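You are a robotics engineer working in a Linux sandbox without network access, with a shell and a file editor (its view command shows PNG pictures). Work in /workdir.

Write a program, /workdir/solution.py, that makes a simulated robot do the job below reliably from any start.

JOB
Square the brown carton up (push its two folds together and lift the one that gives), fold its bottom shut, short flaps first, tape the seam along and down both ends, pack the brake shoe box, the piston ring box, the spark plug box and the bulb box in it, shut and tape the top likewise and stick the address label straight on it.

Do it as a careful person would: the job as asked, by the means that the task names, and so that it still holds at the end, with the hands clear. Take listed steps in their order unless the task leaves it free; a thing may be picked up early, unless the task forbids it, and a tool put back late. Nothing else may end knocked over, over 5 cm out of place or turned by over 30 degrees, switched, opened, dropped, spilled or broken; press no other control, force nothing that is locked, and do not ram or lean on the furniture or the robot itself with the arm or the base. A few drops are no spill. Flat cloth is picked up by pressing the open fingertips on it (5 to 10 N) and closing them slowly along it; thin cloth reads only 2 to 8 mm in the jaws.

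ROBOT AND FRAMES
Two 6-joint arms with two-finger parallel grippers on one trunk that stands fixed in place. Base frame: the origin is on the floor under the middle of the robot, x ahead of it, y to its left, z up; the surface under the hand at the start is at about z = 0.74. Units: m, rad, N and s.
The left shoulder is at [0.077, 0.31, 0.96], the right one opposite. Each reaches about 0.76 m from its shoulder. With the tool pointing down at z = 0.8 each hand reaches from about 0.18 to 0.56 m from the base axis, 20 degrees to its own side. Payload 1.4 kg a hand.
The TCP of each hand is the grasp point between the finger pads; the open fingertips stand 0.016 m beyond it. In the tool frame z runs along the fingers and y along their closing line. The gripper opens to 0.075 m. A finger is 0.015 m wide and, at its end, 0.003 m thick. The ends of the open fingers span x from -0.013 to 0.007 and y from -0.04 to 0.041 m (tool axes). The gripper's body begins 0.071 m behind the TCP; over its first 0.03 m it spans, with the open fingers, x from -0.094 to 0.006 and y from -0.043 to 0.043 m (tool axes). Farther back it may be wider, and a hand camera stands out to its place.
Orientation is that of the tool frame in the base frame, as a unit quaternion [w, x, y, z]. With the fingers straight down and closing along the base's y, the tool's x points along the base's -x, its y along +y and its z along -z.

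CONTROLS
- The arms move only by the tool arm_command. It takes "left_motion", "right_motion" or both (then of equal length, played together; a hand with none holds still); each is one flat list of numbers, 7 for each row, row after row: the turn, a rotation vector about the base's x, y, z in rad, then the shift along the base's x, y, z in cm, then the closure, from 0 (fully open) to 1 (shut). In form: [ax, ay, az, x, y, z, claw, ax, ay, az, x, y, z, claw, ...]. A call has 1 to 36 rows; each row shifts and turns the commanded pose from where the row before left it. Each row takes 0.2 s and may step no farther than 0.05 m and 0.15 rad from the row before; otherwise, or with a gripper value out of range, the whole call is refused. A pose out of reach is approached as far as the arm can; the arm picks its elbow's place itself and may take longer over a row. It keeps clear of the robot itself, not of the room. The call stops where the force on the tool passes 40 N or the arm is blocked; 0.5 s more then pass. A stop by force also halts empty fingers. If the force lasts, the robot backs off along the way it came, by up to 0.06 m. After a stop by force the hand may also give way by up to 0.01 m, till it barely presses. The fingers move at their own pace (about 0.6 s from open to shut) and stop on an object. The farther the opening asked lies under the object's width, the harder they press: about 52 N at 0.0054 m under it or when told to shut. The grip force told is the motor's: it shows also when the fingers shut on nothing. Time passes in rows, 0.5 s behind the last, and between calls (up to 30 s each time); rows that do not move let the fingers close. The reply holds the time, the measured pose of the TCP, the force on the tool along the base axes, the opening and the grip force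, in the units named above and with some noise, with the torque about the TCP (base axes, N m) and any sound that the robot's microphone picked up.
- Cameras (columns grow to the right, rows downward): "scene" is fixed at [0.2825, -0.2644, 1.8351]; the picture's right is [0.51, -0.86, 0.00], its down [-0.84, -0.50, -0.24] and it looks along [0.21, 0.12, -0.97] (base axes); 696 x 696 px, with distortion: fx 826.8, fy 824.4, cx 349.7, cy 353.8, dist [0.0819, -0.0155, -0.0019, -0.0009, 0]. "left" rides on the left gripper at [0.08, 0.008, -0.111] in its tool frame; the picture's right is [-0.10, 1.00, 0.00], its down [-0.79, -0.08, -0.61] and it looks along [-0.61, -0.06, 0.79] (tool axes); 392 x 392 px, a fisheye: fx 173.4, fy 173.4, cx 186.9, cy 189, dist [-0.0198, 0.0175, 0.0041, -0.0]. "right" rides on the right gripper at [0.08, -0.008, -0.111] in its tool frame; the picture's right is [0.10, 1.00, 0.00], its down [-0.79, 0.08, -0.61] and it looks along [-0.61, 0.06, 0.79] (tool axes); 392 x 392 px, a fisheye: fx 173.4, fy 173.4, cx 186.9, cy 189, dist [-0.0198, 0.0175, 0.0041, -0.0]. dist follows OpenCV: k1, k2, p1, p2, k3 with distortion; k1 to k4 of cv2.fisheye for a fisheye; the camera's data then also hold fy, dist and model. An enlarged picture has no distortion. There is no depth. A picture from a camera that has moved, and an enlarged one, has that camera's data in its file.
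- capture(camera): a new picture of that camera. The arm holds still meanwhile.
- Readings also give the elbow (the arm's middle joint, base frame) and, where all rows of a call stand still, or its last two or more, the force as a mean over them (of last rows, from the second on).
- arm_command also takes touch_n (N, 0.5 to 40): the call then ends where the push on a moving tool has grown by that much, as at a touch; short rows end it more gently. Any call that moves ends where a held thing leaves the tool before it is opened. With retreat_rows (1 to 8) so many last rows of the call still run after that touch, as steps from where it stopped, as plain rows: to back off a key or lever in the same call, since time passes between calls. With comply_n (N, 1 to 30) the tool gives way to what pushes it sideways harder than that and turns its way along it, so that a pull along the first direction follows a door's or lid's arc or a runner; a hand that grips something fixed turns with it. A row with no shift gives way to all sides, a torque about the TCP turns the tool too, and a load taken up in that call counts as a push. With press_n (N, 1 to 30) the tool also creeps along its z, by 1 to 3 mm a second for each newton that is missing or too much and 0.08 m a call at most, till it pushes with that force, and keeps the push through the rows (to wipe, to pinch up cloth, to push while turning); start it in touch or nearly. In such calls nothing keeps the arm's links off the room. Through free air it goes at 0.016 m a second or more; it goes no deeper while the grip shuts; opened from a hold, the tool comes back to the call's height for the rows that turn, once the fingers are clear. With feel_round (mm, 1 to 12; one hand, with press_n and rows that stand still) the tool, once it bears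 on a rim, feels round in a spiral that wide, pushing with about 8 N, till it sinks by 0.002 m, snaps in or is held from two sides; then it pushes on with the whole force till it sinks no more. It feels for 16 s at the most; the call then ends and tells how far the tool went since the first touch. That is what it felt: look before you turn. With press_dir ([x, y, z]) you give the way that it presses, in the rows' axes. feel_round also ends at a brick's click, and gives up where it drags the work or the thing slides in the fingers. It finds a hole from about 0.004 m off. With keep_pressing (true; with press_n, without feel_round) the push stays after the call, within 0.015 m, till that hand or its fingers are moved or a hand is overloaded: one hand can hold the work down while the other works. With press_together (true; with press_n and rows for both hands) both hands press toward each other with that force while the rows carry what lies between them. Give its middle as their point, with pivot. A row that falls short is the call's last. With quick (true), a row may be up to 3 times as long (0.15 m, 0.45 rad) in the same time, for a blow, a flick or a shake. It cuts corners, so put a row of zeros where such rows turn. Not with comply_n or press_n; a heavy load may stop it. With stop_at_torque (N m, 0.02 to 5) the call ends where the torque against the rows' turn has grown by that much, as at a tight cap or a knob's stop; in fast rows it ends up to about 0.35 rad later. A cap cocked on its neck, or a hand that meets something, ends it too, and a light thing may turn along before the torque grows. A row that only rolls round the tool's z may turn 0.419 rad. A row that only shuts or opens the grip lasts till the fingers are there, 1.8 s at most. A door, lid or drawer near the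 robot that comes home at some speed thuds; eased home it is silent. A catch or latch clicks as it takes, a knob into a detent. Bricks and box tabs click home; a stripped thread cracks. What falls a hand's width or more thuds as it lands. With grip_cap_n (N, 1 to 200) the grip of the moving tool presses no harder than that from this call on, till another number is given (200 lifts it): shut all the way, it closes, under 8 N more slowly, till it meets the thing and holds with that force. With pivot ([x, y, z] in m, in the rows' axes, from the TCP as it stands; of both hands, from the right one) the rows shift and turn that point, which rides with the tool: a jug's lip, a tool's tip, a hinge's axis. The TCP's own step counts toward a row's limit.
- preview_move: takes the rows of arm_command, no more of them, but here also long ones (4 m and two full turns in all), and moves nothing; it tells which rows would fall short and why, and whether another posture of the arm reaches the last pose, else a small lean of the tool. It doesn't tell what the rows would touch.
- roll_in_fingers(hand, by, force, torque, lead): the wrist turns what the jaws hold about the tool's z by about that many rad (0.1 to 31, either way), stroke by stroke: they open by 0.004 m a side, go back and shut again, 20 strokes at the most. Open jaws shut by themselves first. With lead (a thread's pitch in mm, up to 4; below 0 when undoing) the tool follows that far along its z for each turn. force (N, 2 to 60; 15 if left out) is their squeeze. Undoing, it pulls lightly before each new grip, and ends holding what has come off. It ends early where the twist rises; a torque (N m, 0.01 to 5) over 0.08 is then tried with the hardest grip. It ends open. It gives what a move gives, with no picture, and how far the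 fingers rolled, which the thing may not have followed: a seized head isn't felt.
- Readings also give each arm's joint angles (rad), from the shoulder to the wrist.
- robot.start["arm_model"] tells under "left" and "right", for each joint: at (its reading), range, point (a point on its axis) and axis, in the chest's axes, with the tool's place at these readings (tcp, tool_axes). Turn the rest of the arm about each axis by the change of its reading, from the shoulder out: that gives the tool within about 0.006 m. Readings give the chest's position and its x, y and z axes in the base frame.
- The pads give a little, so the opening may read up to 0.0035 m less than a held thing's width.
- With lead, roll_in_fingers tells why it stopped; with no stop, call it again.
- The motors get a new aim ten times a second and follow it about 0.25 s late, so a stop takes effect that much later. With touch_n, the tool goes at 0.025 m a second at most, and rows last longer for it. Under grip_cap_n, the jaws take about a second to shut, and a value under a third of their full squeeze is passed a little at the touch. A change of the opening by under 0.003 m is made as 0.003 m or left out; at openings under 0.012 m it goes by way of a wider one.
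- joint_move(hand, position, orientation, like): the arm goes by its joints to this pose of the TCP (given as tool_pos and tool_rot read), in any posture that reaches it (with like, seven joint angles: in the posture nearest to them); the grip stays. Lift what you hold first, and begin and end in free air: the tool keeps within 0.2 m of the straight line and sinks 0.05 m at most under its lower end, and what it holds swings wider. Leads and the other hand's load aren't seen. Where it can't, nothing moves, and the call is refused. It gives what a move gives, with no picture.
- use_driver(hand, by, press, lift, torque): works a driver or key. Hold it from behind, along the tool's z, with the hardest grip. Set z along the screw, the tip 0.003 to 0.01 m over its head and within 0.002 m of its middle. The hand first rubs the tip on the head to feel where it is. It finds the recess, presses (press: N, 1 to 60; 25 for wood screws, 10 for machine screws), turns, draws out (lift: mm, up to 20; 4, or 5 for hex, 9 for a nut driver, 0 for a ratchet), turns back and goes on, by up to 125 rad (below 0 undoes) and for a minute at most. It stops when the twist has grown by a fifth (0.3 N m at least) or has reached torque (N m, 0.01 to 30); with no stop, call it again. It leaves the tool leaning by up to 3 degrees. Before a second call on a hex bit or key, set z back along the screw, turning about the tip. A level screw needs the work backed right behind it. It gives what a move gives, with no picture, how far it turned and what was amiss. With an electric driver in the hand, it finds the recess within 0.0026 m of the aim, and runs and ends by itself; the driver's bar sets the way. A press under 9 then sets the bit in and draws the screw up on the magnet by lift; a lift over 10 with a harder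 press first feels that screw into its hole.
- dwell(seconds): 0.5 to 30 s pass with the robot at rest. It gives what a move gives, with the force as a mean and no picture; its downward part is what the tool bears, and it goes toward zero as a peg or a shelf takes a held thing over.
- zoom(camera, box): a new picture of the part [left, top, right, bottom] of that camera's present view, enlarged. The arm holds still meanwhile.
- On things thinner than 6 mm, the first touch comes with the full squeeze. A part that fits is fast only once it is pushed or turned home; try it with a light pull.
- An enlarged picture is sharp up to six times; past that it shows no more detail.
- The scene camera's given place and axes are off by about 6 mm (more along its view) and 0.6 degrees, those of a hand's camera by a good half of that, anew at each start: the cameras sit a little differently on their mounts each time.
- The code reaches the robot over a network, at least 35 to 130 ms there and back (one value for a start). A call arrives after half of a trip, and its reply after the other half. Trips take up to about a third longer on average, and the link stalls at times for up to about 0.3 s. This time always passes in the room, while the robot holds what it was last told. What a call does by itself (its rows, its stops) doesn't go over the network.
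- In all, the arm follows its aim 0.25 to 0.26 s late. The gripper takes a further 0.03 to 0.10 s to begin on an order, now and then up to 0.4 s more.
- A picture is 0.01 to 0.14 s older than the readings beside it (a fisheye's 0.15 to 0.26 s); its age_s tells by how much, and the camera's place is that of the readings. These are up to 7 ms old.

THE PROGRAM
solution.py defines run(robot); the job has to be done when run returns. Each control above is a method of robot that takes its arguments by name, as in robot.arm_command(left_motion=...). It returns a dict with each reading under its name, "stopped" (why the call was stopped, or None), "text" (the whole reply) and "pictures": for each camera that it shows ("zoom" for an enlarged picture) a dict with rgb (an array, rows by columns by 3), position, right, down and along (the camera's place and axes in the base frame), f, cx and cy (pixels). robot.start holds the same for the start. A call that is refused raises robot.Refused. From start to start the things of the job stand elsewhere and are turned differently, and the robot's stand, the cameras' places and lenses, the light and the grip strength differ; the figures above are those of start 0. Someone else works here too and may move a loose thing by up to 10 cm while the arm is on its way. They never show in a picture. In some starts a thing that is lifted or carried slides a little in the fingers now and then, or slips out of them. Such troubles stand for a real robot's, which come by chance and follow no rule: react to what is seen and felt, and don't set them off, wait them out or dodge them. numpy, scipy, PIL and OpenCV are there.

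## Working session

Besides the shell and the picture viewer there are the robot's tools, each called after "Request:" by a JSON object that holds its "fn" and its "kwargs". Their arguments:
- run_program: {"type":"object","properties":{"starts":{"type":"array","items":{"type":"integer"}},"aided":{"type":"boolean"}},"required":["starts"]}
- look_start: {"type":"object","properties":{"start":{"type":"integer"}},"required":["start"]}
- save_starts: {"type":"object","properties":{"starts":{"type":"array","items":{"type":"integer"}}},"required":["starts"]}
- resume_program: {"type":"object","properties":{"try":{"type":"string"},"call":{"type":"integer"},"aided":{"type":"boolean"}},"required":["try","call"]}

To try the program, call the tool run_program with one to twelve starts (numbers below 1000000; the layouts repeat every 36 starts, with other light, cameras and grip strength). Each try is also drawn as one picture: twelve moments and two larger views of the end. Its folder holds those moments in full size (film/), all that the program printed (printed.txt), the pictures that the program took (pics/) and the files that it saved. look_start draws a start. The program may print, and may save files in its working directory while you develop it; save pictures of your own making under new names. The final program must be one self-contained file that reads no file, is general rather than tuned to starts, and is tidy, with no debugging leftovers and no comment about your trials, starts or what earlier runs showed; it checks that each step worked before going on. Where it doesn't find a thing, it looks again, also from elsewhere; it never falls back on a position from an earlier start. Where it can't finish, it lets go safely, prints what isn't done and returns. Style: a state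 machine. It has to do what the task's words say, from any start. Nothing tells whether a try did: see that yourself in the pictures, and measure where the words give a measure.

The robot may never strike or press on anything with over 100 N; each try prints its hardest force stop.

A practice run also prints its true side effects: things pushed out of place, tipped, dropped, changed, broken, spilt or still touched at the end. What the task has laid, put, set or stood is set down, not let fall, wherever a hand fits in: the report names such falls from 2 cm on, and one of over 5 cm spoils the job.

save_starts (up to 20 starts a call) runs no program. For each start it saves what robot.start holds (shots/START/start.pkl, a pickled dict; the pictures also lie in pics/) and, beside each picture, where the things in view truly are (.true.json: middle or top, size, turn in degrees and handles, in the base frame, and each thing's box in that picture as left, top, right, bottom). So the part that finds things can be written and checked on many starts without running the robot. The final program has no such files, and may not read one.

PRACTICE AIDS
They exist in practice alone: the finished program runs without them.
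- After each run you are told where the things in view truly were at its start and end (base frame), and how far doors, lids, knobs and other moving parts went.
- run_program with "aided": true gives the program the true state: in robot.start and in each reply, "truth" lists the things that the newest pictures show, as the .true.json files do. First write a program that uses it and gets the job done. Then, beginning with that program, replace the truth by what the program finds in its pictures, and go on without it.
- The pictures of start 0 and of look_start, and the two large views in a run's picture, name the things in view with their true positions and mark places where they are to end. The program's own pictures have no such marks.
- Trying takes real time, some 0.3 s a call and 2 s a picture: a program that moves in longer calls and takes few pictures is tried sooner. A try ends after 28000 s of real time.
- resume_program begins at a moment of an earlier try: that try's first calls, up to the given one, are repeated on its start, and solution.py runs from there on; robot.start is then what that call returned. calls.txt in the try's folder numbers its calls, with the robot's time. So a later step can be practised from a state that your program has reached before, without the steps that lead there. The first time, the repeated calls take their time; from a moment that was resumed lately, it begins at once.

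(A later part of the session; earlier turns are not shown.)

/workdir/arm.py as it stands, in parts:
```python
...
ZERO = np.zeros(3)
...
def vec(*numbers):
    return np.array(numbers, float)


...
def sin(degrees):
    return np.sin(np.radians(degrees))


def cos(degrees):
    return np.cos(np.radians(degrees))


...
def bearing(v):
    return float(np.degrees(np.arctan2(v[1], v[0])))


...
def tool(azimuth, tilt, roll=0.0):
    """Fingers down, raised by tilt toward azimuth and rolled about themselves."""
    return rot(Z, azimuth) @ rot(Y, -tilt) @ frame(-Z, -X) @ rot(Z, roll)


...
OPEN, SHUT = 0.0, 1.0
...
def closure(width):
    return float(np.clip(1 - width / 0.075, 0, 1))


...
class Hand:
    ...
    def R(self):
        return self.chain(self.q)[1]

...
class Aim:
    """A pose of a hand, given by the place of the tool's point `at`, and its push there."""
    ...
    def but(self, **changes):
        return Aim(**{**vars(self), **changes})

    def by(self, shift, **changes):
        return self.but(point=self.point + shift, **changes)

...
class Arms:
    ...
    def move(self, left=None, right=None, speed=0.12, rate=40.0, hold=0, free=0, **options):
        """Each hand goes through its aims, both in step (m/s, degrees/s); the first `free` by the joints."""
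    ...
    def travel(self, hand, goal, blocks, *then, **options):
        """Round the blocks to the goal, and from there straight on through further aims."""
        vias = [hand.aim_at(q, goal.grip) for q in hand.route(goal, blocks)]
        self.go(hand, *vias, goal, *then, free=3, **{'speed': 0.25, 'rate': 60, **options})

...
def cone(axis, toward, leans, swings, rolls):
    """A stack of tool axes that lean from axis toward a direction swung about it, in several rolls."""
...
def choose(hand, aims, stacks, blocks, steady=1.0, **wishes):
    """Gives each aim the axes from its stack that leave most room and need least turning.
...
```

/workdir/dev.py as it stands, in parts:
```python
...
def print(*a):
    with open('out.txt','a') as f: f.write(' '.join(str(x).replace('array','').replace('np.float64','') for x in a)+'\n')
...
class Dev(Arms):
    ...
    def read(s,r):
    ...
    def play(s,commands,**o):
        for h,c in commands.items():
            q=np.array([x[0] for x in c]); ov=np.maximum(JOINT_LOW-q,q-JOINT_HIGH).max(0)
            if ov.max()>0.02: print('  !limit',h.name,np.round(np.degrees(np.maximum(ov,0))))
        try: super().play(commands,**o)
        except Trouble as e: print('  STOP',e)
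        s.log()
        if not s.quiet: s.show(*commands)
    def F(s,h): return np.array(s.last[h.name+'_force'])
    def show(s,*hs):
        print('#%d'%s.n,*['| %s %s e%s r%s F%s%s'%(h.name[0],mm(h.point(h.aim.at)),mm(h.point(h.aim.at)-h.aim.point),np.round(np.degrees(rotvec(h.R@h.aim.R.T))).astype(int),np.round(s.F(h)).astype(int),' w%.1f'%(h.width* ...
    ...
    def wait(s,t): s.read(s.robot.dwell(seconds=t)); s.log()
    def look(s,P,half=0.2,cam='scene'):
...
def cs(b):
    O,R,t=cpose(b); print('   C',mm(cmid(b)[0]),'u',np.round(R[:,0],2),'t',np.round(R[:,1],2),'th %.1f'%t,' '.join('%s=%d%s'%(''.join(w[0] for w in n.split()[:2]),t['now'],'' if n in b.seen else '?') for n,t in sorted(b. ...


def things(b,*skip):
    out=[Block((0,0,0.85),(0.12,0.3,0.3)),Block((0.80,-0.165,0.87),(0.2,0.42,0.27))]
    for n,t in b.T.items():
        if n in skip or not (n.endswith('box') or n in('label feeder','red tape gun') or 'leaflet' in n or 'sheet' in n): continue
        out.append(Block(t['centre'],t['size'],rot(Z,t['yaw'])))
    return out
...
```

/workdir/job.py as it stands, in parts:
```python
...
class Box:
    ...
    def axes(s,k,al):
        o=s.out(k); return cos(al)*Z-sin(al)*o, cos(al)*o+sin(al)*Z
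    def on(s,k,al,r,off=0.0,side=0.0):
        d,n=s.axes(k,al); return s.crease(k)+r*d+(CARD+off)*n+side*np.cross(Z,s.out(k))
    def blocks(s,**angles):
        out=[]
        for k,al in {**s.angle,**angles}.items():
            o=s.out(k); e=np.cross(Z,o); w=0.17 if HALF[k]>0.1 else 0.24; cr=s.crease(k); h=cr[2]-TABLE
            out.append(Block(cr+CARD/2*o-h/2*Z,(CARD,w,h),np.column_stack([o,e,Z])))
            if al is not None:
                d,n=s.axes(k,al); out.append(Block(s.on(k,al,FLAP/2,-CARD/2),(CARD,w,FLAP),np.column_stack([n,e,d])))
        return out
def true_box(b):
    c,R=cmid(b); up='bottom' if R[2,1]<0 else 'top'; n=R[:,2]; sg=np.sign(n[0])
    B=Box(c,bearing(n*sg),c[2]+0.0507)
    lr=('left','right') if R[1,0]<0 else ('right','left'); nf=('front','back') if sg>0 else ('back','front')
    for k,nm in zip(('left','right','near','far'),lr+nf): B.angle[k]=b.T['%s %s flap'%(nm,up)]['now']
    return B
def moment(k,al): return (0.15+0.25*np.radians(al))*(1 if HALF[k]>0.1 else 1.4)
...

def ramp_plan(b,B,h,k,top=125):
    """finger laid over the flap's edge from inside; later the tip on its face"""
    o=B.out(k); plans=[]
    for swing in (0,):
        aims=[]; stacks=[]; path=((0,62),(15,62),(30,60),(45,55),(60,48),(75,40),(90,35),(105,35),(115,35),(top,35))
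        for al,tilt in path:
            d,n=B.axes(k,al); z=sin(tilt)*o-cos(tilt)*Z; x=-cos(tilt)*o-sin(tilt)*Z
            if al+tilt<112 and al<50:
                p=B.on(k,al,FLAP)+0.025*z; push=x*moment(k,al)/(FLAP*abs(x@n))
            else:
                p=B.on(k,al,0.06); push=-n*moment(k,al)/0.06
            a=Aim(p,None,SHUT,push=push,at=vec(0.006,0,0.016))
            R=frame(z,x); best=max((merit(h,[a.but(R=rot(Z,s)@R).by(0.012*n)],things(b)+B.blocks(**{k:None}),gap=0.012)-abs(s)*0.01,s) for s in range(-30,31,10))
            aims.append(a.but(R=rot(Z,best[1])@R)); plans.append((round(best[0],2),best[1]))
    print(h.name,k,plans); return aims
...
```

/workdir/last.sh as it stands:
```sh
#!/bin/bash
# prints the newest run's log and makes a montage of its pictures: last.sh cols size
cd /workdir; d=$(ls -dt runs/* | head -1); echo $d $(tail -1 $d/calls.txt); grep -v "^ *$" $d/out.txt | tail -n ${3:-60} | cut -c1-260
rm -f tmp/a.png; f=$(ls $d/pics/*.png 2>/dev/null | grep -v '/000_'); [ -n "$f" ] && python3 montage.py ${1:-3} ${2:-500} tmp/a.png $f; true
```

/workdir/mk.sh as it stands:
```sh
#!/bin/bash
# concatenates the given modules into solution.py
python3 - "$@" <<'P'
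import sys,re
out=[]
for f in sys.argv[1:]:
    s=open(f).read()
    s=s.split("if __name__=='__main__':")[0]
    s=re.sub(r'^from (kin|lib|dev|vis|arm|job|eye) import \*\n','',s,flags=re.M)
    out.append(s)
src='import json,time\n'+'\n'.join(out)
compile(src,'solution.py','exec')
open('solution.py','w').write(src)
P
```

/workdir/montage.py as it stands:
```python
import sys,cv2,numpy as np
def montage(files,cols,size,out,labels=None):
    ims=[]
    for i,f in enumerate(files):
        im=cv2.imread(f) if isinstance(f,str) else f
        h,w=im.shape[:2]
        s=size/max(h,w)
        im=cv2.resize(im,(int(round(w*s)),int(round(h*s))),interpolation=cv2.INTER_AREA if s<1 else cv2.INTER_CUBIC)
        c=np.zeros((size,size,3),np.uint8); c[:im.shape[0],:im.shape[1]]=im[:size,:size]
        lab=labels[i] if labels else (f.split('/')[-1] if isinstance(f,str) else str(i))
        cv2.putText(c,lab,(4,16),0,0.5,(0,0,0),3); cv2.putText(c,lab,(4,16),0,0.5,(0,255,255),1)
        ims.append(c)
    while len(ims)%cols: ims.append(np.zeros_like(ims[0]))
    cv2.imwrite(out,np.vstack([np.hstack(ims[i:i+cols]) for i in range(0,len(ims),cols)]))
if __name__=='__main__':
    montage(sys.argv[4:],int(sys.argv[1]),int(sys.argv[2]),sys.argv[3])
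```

```bash
cd /workdir; ./last.sh 3 450 90 | paste - - | sed 's/ u \[[^]]*\] t \[[^]]*\]//' | cut -c1-220
```

```text
runs/036_start20 83 178.2 s zoom	resumed 033_start20 41 dt 0.00 d 0.007
#42 | l [ 304  423 1006] e[4 3 6] r[ 1 -2  0] F[2 0 2]	right left [((1.65), 0), ((1.65), 0), ((1.65), 0), ((1.65), 0), ((1.65), 0), ((1.65), 0), ((1.65), 0), ((1.65), 0), ((1.65), 0), ((1.65), 0)]
#43 | r [371 -22 994] e[-6 -2 -3] r[-1  1  0] F[ 1 -1  2]	   C [ 379 -165  876] th 89.0 ft=1 
#44 | r [379 -44 993] e[ 2 -2 -3] r[-1  0 -1] F[4 2 4]	   C [ 381 -177  876] th 88.9 lb=6 
#45 | r [380 -61 989] e[3 3 2] r[ 0 -1  0] F[-4  3  4]	   C [ 382 -177  876] th 89.0 lb=17 
#46 | r [380 -83 977] e[2 0 5] r[ 0 -1 -1] F[-5  2  4]	   C [ 382 -177  876] th 89.1 lb=33 
#47 | r [ 378 -101  950] e[ 1 -6 -6] r[-2  1 -1] F[-4  1  4]	   C [ 381 -187  876] th 89.3 lb=49 
#48 | r [ 377 -100  940] e[-1  2 -2] r[0 0 0] F[-3  2  5]	   C [ 381 -198  876] th 88.2 lb=44 
#49 | r [378 -90 929] e[ 0 15  2] r[3 0 1] F[-1  3  6]	   C [ 382 -200  876] th 88.2 lb=39 
#50 | r [379 -83 925] e[ 1 21 14] r[ 4 -1  2] F[ 2  0 17]	   C [ 382 -197  879] th 88.3 lb=43 
#51 | r [379 -70 923] e[ 1 31 22] r[ 7 -2  3] F[-2  0 17]	   C [ 382 -187  887] th 88.3 lb=50 
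#52 | r [383 -52 919] e[ 5 44 28] r[ 9 -3  4] F[-1  1 15]	   C [ 385 -170  897] th 88.1 bt=3 lb=59 
   C [ 385 -166  899] th 88.1 bt=3 lb=62 	#54 | r [383 -71 924] e[ 5 30 23] r[ 8 -2  3] F[-1  0  7]
   C [ 385 -186  887] th 88.1 bt=2 lb=51 	#55 | r [381 -88 927] e[ 3 16 16] r[ 5 -1  2] F[-1  0  5]
   C [ 383 -200  877] th 88.0 bt=1 lb=42 	#56 | r [376 -98 928] e[-2  7  2] r[2 0 1] F[-2  2 -2]
   C [ 381 -212  876] th 87.0 lb=38 	#57 | r [ 377 -102  943] e[-1  0  1] r[-1  0  0] F[-1  2 -2]
   C [ 381 -216  876] th 86.8 lb=35 	#58 | r [377 -97 955] e[-1 -2 -1] r[-1  0  0] F[4 1 1]
   C [ 381 -216  876] th 86.8 lb=35 	#59 | r [ 382  -93 1048] e[4 2 2] r[ 0 -2  0] F[-4  0 -3]
   C [ 381 -216  876] th 86.8 lb=35 	#61 | r [ 298 -418 1003] e[-2  2  3] r[0 0 1] F[ 1 -2  3]
left right [((-0.12), 0), ((-0.15), 0), ((-0.27), 10), ((-0.81), 20), ((-0.29), -10), ((-0.14), 0), ((-0.15), 0), ((-0.16), 0), ((-0.21), 0), ((-0.74), -10)]	  !limit left [0. 0. 5. 0. 0. 0.]
#63 | l [ 359 -313  971] e[-27  48 -26] r[2 1 1] F[-1  3  4]	   C [ 373 -227  876] th 86.2 fb=-2 lb=61 
  !limit left [0. 0. 4. 0. 0. 0.]	#64 | l [ 366 -294  948] e[-20  45 -47] r[6 3 1] F[-1  1  2]
   C [ 373 -227  876] th 87.0 lb=65 	  !limit left [0. 0. 3. 0. 0. 0.]
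#65 | l [ 381 -284  945] e[ -4  33 -42] r[7 3 0] F[2 0 2]	   C [ 372 -227  876] th 86.6 lb=54 
  !limit left [0. 0. 3. 0. 0. 0.]	#66 | l [ 383 -267  930] e[ -1  31 -42] r[8 3 1] F[ 2 -2  0]
   C [ 368 -231  876] th 85.3 lb=43 	  !limit left [0. 0. 3. 0. 0. 0.]
#67 | l [ 348 -205  869] e[-36  80 -87] r[14  7  4] F[-2  1  0]	   C [ 366 -217  882] th 85.3 fb=-1 lb=44 
  !limit left [0. 0. 2. 0. 0. 0.]	#68 | l [ 337 -186  862] e[-46  92 -80] r[13  7  1] F[-1  3  2]
   C [ 362 -213  876] th 84.1 fb=-2 ft=1 lb=41 	  !limit left [0. 0. 2. 0. 0. 0.]
#69 | l [ 333 -181  848] e[-51  94 -78] r[12  6  2] F[0 2 2]	   C [ 354 -205  876] th 85.5 fb=-2 ft=3 lb=51 
  !limit left [0. 0. 2. 0. 0. 0.]	#70 | l [ 331 -189  835] e[-52  88 -76] r[11  6  1] F[0 3 4]
   C [ 353 -205  876] th 86.1 fb=-2 ft=3 lb=61 	  !limit left [0. 0. 2. 0. 0. 0.]
#71 | l [ 333 -199  835] e[-51  80 -66] r[9 5 1] F[0 3 7]	   C [ 352 -211  876] th 86.4 fb=-2 ft=2 lb=62 
  !limit left [0. 0. 2. 0. 0. 0.]	#72 | l [ 324 -197  835] e[-59  88 -56] r[10  5  4] F[-1 -2 12]
   C [ 346 -209  876] th 86.4 bt=1 fb=-2 lb=61 	   C [ 346 -209  876] u [-0. -1. -0.] t [ 0.  0. -1.] th 86.4 bt=1 fb=-2 lb=61 
  !limit left [0. 0. 3. 0. 0. 0.]	#74 | l [ 333 -210  850] e[-50  70 -50] r[ 6  4 -1] F[-1  3  3]
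   C [ 347 -222  876] th 87.3 bt=1 lb=52 	  !limit left [0. 0. 4. 0. 0. 0.]
#75 | l [ 338 -210  856] e[-45  66 -55] r[5 4 0] F[ 0  2 -1]	   C [ 347 -223  876] th 86.9 lb=51 
  !limit left [0. 0. 4. 0. 0. 0.]	#76 | l [ 336 -203  874] e[-47  72 -53] r[6 4 0] F[ 2 -4  0]
   C [ 347 -224  876] th 86.5 lb=36 	  !limit left [0. 0. 5. 0. 0. 0.]
#77 | l [ 350 -226  912] e[-33  52 -30] r[3 1 0] F[0 1 1]	   C [ 347 -224  876] th 86.5 lb=36 
  !limit left [0. 0. 5. 0. 0. 0.]	#78 | l [ 358 -236  917] e[-26  49 -39] r[4 2 2] F[ 0 -1  0]
   C [ 347 -224  876] th 86.5 lb=36 	  !limit left [0. 0. 5. 0. 0. 0.]
#79 | l [ 340 -216  969] e[-43  70 -77] r[4 2 0] F[ 0 -1 -1]	   C [ 347 -224  876] th 86.5 lb=36 
#81 | l [ 300  418 1003] e[ 0 -2  3] r[0 0 0] F[2 0 1]	
```

```bash
cd /workdir; python3 - <<'E'
s=open('job.py').read()
s=s[:s.index("def ramp_plan")]+'''
def pad_plan(b,B,h,k,path,w=0.034,others=lambda al:{},sides=(0,)):
    o=B.out(k); st=cone(-Z,-o,(0,12,24,36,48,60),range(-180,180,30),range(0,360,15)); res=[]
    for s in (1,-1):
      for side in sides:
        aims=[];stacks=[]
        for al,r in path:
            n=B.axes(k,al)[1]; aims.append(Aim(B.on(k,al,r,0.012,side),None,closure(w),at=vec(-0.003,s*w/2,0.016)))
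            pad=s*st[:,:,1]@n; along=-st[:,:,2]@n
            stacks.append(st[(pad>np.interp(al,[30,75],[0.55,-0.15]))&(along>0.35)])
        res.append(choose(h,aims,stacks,[things(b)+B.blocks(**{k:al},**others(al)) for al,r in path],gap=0.015)+(s,side))
    aims,m,s,side=max(res,key=lambda x:x[1])
    print(h.name,k,'m%.2f'%m,s,side,[(np.round(a.R[:,2],1),np.round(a.R[:,1],1)) for a in (aims[0],aims[3],aims[-1])])
    out=[]
    for a,(al,r) in zip(aims,path):
        ps=np.interp(al,[0,50,90,135],[50,0,0,-30]); F=moment(k,al)/(r*sin(ps+al))
        out.append(a.but(point=B.on(k,al,r,0.001,side),push=-F*(cos(ps)*Z+sin(ps)*o)))
    return out
'''
open('job.py','w').write(s)
s=open('dev.py').read()
s=s.replace("        if not s.quiet: s.show(*commands)","        if not s.quiet: s.show(*commands)\n    def __post(s): pass")
s=s.replace("""'u',np.round(R[:,0],2),'t',np.round(R[:,1],2),""","""('u',np.round(R[:,0],2),'t',np.round(R[:,1],2)) if 0.01<abs(R[2,1])<0.9995 else 'yaw %.0f'%bearing(R[:,0]),""").replace("\n    def __post(s): pass","")
open('dev.py','w').write(s)
E
cat > last.sh <<'E'
#!/bin/bash
cd /workdir; d=$(ls -dt runs/* | head -1); echo $d $(tail -1 $d/calls.txt); grep -v "^ *$" $d/out.txt | python3 -c "
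import sys,re
t=sys.stdin.read().replace('\n   C ',' C'); t=re.sub(r' +',' ',t); t=t.replace('[ ','[').replace('( ','(')
print('\n'.join(l[:240] for l in t.strip().split('\n')[-${3:-60}:]))"
rm -f tmp/a.png; f=$(ls $d/pics/*.png 2>/dev/null | grep -v '/000_' | tail -n ${4:-6}); [ -n "$f" ] && python3 montage.py ${1:-3} ${2:-500} tmp/a.png $f; true
E
cat > exp.py <<'E'
from job import *
def park(b,h): b.travel(h,Aim(vec(0.3,0.42*h.side,1.0),tool(0,30),SHUT),things(b)+true_box(b).blocks())
@guard
def run(b):
    B=true_box(b); als=(0,15,30,50,70,90,110,125,135); path=[(al,0.064) for al in als]
    l=pad_plan(b,B,b.left,'left',path); r=pad_plan(b,B,b.right,'right',path)
    b.travel(b.left,l[0].by(0.02*B.a+0.04*Z,push=ZERO),things(b)+B.blocks()); b.travel(b.right,r[0].by(-0.02*B.a+0.04*Z,push=ZERO),things(b)+B.blocks()); cs(b)
    b.move(l[0].by(0.012*B.a,push=ZERO),r[0].by(-0.012*B.a,push=ZERO))
    b.move(l[0].but(push=ZERO),r[0].but(push=ZERO),speed=0.04); cs(b)
    for i in range(1,9): b.move(l[i],r[i],speed=0.05); cs(b)
    b.look(B.c,0.2)
    b.wait(10); cs(b)
    for i in range(7,2,-1): b.move(l[i].but(push=l[i].push*max(0,i-5)/4),r[i].but(push=r[i].push*max(0,i-5)/4),speed=0.04); cs(b)
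    b.move(b.left.aim.by(0.08*Z),b.right.aim.by(0.08*Z))
    b.wait(5); cs(b); b.look(B.c,0.2)
E
./mk.sh arm.py dev.py job.py exp.py
```

```text
(no output)
```

Request:
{"fn": "resume_program", "kwargs": {"try": "033_start20", "call": 42, "aided": true}}

```text
start 20: the program ran to its end; ended at 128 s after 22 calls; force stops 0; side effects: spares carton left bottom is still touched; picture: runs/037_start20/film.png
truly, at the start (base frame, m): brown carton middle [0.45, -0.165, 0.742], turned -90.0 degrees; brake shoe box middle [0.313, 0.063, 0.758], turned -77.0 degrees; brown carton inside top [0.405, -0.165, 0.828], turned -90.0 degrees; piston ring box middle [0.407, 0.212, 0.75], turned 168.0 degrees; spark plug box middle [0.509, 0.239, 0.752], turned 155.0 degrees; bulb box middle [0.638, -0.043, 0.759], turned 2.0 degrees; address label middle [0.635, 0.15, 0.815], turned -90.0 degrees; brown carton front bottom flap middle [0.356, -0.165, 0.742], turned to 0.0 degrees (shut 90.0, open 0.0); brown carton left bottom flap middle [0.36, -0.13, 0.749], turned to 0.0 degrees (shut 90.0, open 0.0); brown carton left wall middle [0.45, -0.13, 0.749], turned to 2.0 degrees (shut 90.0, open 0.0); brown carton back bottom flap middle [0.356, -0.335, 0.752], turned to 0.0 degrees (shut 90.0, open 0.0); brown carton back wall middle [0.45, -0.335, 0.752], turned to 178.0 degrees (shut 90.0, open 0.0); brown carton left top flap middle [0.54, -0.13, 0.749], turned to 0.0 degrees (shut 90.0, open 0.0); brown carton front top flap middle [0.544, -0.165, 0.742], turned to 0.0 degrees (shut 90.0, open 0.0); brown carton back top flap middle [0.544, -0.335, 0.752], turned to 0.0 degrees (shut 90.0, open 0.0); label feeder middle [0.661, 0.15, 0.777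], turned -90.0 degrees
truly, at the end (base frame, m): brown carton middle [0.226, -0.151, 0.872], turned -100.0 degrees; brake shoe box middle [0.313, 0.063, 0.758], turned -77.0 degrees; brown carton inside top [0.311, -0.165, 0.919], turned -100.0 degrees; piston ring box middle [0.407, 0.212, 0.75], turned 168.0 degrees; spark plug box middle [0.509, 0.239, 0.752], turned 155.0 degrees; bulb box middle [0.638, -0.043, 0.759], turned 2.0 degrees; address label middle [0.635, 0.15, 0.815], turned -90.0 degrees; brown carton right bottom flap middle [0.297, -0.252, 0.943], turned to 59.9 degrees (shut 90.0, open 0.0); brown carton left bottom flap middle [0.322, -0.09, 0.925], turned to 84.8 degrees (shut 90.0, open 0.0); brown carton front bottom flap middle [0.223, -0.15, 0.966], turned to -1.2 degrees (shut 90.0, open 0.0); brown carton left wall middle [0.332, -0.048, 0.874], turned to 87.8 degrees (shut 90.0, open 0.0); brown carton right wall middle [0.291, -0.289, 0.874], turned to 87.8 degrees (shut 90.0, open 0.0); brown carton back bottom flap middle [0.4, -0.187, 0.97], turned to -7.5 degrees (shut 90.0, open 0.0); brown carton back wall middle [0.396, -0.186, 0.876], turned to 92.2 degrees (shut 90.0, open 0.0); brown carton left top flap middle [0.333, -0.05, 0.784], turned to 1.8 degrees (shut 90.0, open 0.0); brown carton front top flap middle [0.229, -0.151, 0.778], turned to 0.4 degrees (shut 90.0, open 0.0)
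truly, parts that move: brown carton front bottom flap turns from 90 (shut) to 0 (open) degrees: 0 at the start, -2.2 to 0 on the way, -1.2 at the end; brown carton left bottom flap turns from 90 (shut) to 0 (open) degrees: 0 at the start, 0 to 122.6 on the way, 84.8 at the end; brown carton left wall turns from 90 (shut) to 0 (open) degrees: 2 at the start, 2 to 89 on the way, 87.8 at the end; brown carton back bottom flap turns from 90 (shut) to 0 (open) degrees: 0 at the start, -20.5 to 1.5 on the way, -7.5 at the end; brown carton back wall turns from 90 (shut) to 0 (open) degrees: 178 at the start, 91 to 178 on the way, 92.2 at the end; brown carton left top flap turns from 90 (shut) to 0 (open) degrees: 0 at the start, -1.3 to 1.8 on the way, 1.8 at the end; brown carton front top flap turns from 90 (shut) to 0 (open) degrees: 0 at the start, 0 to 7.5 on the way, 0.4 at the end; brown carton back top flap turns from 90 (shut) to 0 (open) degrees: 0 at the start, 0 to 18.1 on the way, 17.4 at the end
```

```bash
cd /workdir; ./last.sh 2 450 90 2
```

```text
runs/037_start20 64 127.8 s zoom
resumed 033_start20 41 dt 0.00 d 0.007
left left m0.58 1 0 [(([0.2, -0.3, -0.9]), ([0. , 0.9, -0.4])), (([0.2, -0.3, -0.9]), ([0.3, 0.9, -0.3])), (([0. , -0.4, -0.9]), ([1., 0., -0.]))]
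right right m0.57 -1 0 [(([0.2, 0.4, -0.9]), ([-0.1, 0.9, 0.4])), (([0.2, 0.4, -0.9]), ([-0.3, 0.9, 0.3])), (([0.1, 0.2, -1. ]), ([-1. , 0.2, -0.1]))]
#42 | l [378 -20 1025] e[1 1 -1] r[1 -1 -1] F[-5 4 -5] w33.8
#43 | r [388 -313 1031] e[7 -3 4] r[-1 -2 1] F[3 -2 3] w34.1 C[379 -165 876] yaw -89 th 89.0 
#44 | l [373 -24 979] e[-3 5 -8] r[2 2 0] F[7 -4 2] w33.8 | r [377 -301 985] e[-5 1 -2] r[0 1 0] F[5 -3 2] w34.1
#45 | l [378 -39 991] e[1 1 4] r[0 0 0] F[-6 4 -4] w33.8 | r [381 -290 987] e[0 0 0] r[0 0 0] F[4 -1 3] w34.1 C[379 -167 876] yaw -89 th 88.8 
#46 | l [377 -53 984] e[-1 5 -1] r[1 0 0] F[-4 8 -1] w33.8 | r [380 -276 983] e[-1 -3 -3] r[-1 0 0] F[4 -4 5] w34.1 C[380 -167 876] yaw -89 th 88.8 lb=11 rb=10 
#47 | l [376 -59 977] e[-1 14 -4] r[3 1 0] F[-5 9 1] w33.8 | r [380 -267 978] e[0 -9 -2] r[-2 0 0] F[4 -5 6] w34.1 C[380 -167 876] yaw -89 th 88.8 lb=19 rb=20 
#48 | l [375 -66 963] e[-2 26 -5] r[5 2 3] F[-4 9 4] w34.7 | r [379 -252 962] e[-2 -13 -5] r[-3 1 -1] F[3 -2 8] w34.1 C[380 -167 876] yaw -89 th 88.8 lb=32 rb=41 
#49 | l [376 -68 963] e[-1 36 14] r[4 3 9] F[-1 7 17] w36.0 | r [381 -246 957] e[1 -19 8] r[-4 -1 -6] F[1 -3 13] w36.3 C[380 -167 876] yaw -89 th 88.7 lb=32 rb=48 
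 STOP a move was cut short: right hand out of reach, approached as far as the arm can
#50 | l [390 -82 974] e[0 0 0] r[0 0 0] F[2 2 23] w37.5 | r [388 -224 948] e[0 0 0] r[0 0 0] F[1 3 17] w39.7 C[394 -167 876] yaw -89 th 88.7 lb=27 rb=57 
 STOP a move was cut short: right hand out of reach, approached as far as the arm can
#51 | l [397 -85 972] e[0 0 0] r[0 0 0] F[1 3 20] w38.1 | r [395 -223 946] e[0 0 0] r[0 0 0] F[1 2 16] w39.7 C[401 -167 874] yaw -89 th 88.7 lb=29 rb=58 
 STOP a move was cut short: left hand out of reach, approached as far as the arm can
#52 | l [404 -85 967] e[0 0 0] r[0 0 0] F[-2 3 25] w40.3 | r [401 -219 936] e[0 0 0] r[0 0 0] F[0 4 15] w40.3 C[407 -167 873] yaw -89 th 88.7 bt=18 lb=29 rb=63 
 STOP a move was cut short: stopped in row 4 (left hand): the arm was blocked (hand on the other arm); the commanded p
#53 | l [418 -87 982] e[0 0 0] r[0 0 0] F[-1 2 3] w33.2 | r [418 -217 943] e[0 0 0] r[0 0 0] F[-2 0 2] w34.7 C[415 -172 874] yaw -91 th 85.3 bb=-5 bt=17 lb=26 rb=65 C[414 -172 875] yaw -91 th 85.5 bb=-4 bt=16 lb=26 rb=65 
 STOP a move was cut short: stopped in row 15 (left hand): the arm was blocked (hand on the other arm); the commanded 
#56 | l [431 -88 982] e[0 0 0] r[0 0 0] F[-2 0 4] w38.1 | r [432 -208 939] e[0 0 0] r[0 0 0] F[1 0 3] w36.6 C[423 -169 875] ('u', ([-0.07, -1. , -0. ]), 't', ([-0.03, 0. , -1. ])) th 82.4 bb=-16 bt=16 fb=-1 lb=28 rb=69 
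 STOP a move was cut short: left hand out of reach, approached as far as the arm can
#57 | l [428 -87 979] e[0 0 0] r[0 0 0] F[-9 10 16] w37.5 | r [432 -209 937] e[0 0 0] r[0 0 0] F[4 2 13] w36.0 C[424 -169 874] yaw -95 th 81.2 bb=-20 bt=17 fb=-2 lb=27 rb=70 
 STOP a move was cut short: left hand out of reach, approached as far as the arm can
#58 | l [428 -87 979] e[0 0 0] r[0 0 0] F[-8 10 15] w37.8 | r [432 -208 937] e[0 0 0] r[0 0 0] F[5 3 13] w36.0 C[424 -168 874] yaw -95 th 81.1 bb=-20 bt=17 fb=-2 lb=27 rb=70 
#59 | l [322 -146 884] e[-56 -42 -65] r[-21 6 -23] F[5 -4 8] w33.8 | r [305 -239 905] e[-75 -13 -44] r[7 13 21] F[4 1 3] w34.1 C[320 -201 876] yaw -108 th 88.9 bb=-7 bt=17? ft=7 lb=122 rb=108 
#60 | l [307 -126 889] e[-71 -34 -79] r[-23 5 -21] F[4 -7 3] w33.8 | r [290 -240 914] e[-91 -1 -53] r[17 13 20] F[-4 3 0] w34.1 C[311 -183 874] yaw -101 th 87.6 bb=-8 bt=17? lb=117 rb=107 
 !limit left [0. 0. 5. 4. 0. 0.]
 STOP a move was cut short: right hand out of reach, approached as far as the arm can
#61 | l [289 -122 942] e[0 0 0] r[0 0 0] F[1 -2 0] w33.8 | r [282 -233 974] e[0 0 0] r[0 0 0] F[-1 1 -3] w34.1 C[311 -168 874] yaw -100 th 87.8 bb=-7 bt=17? lb=84 lt=1 rb=59
```

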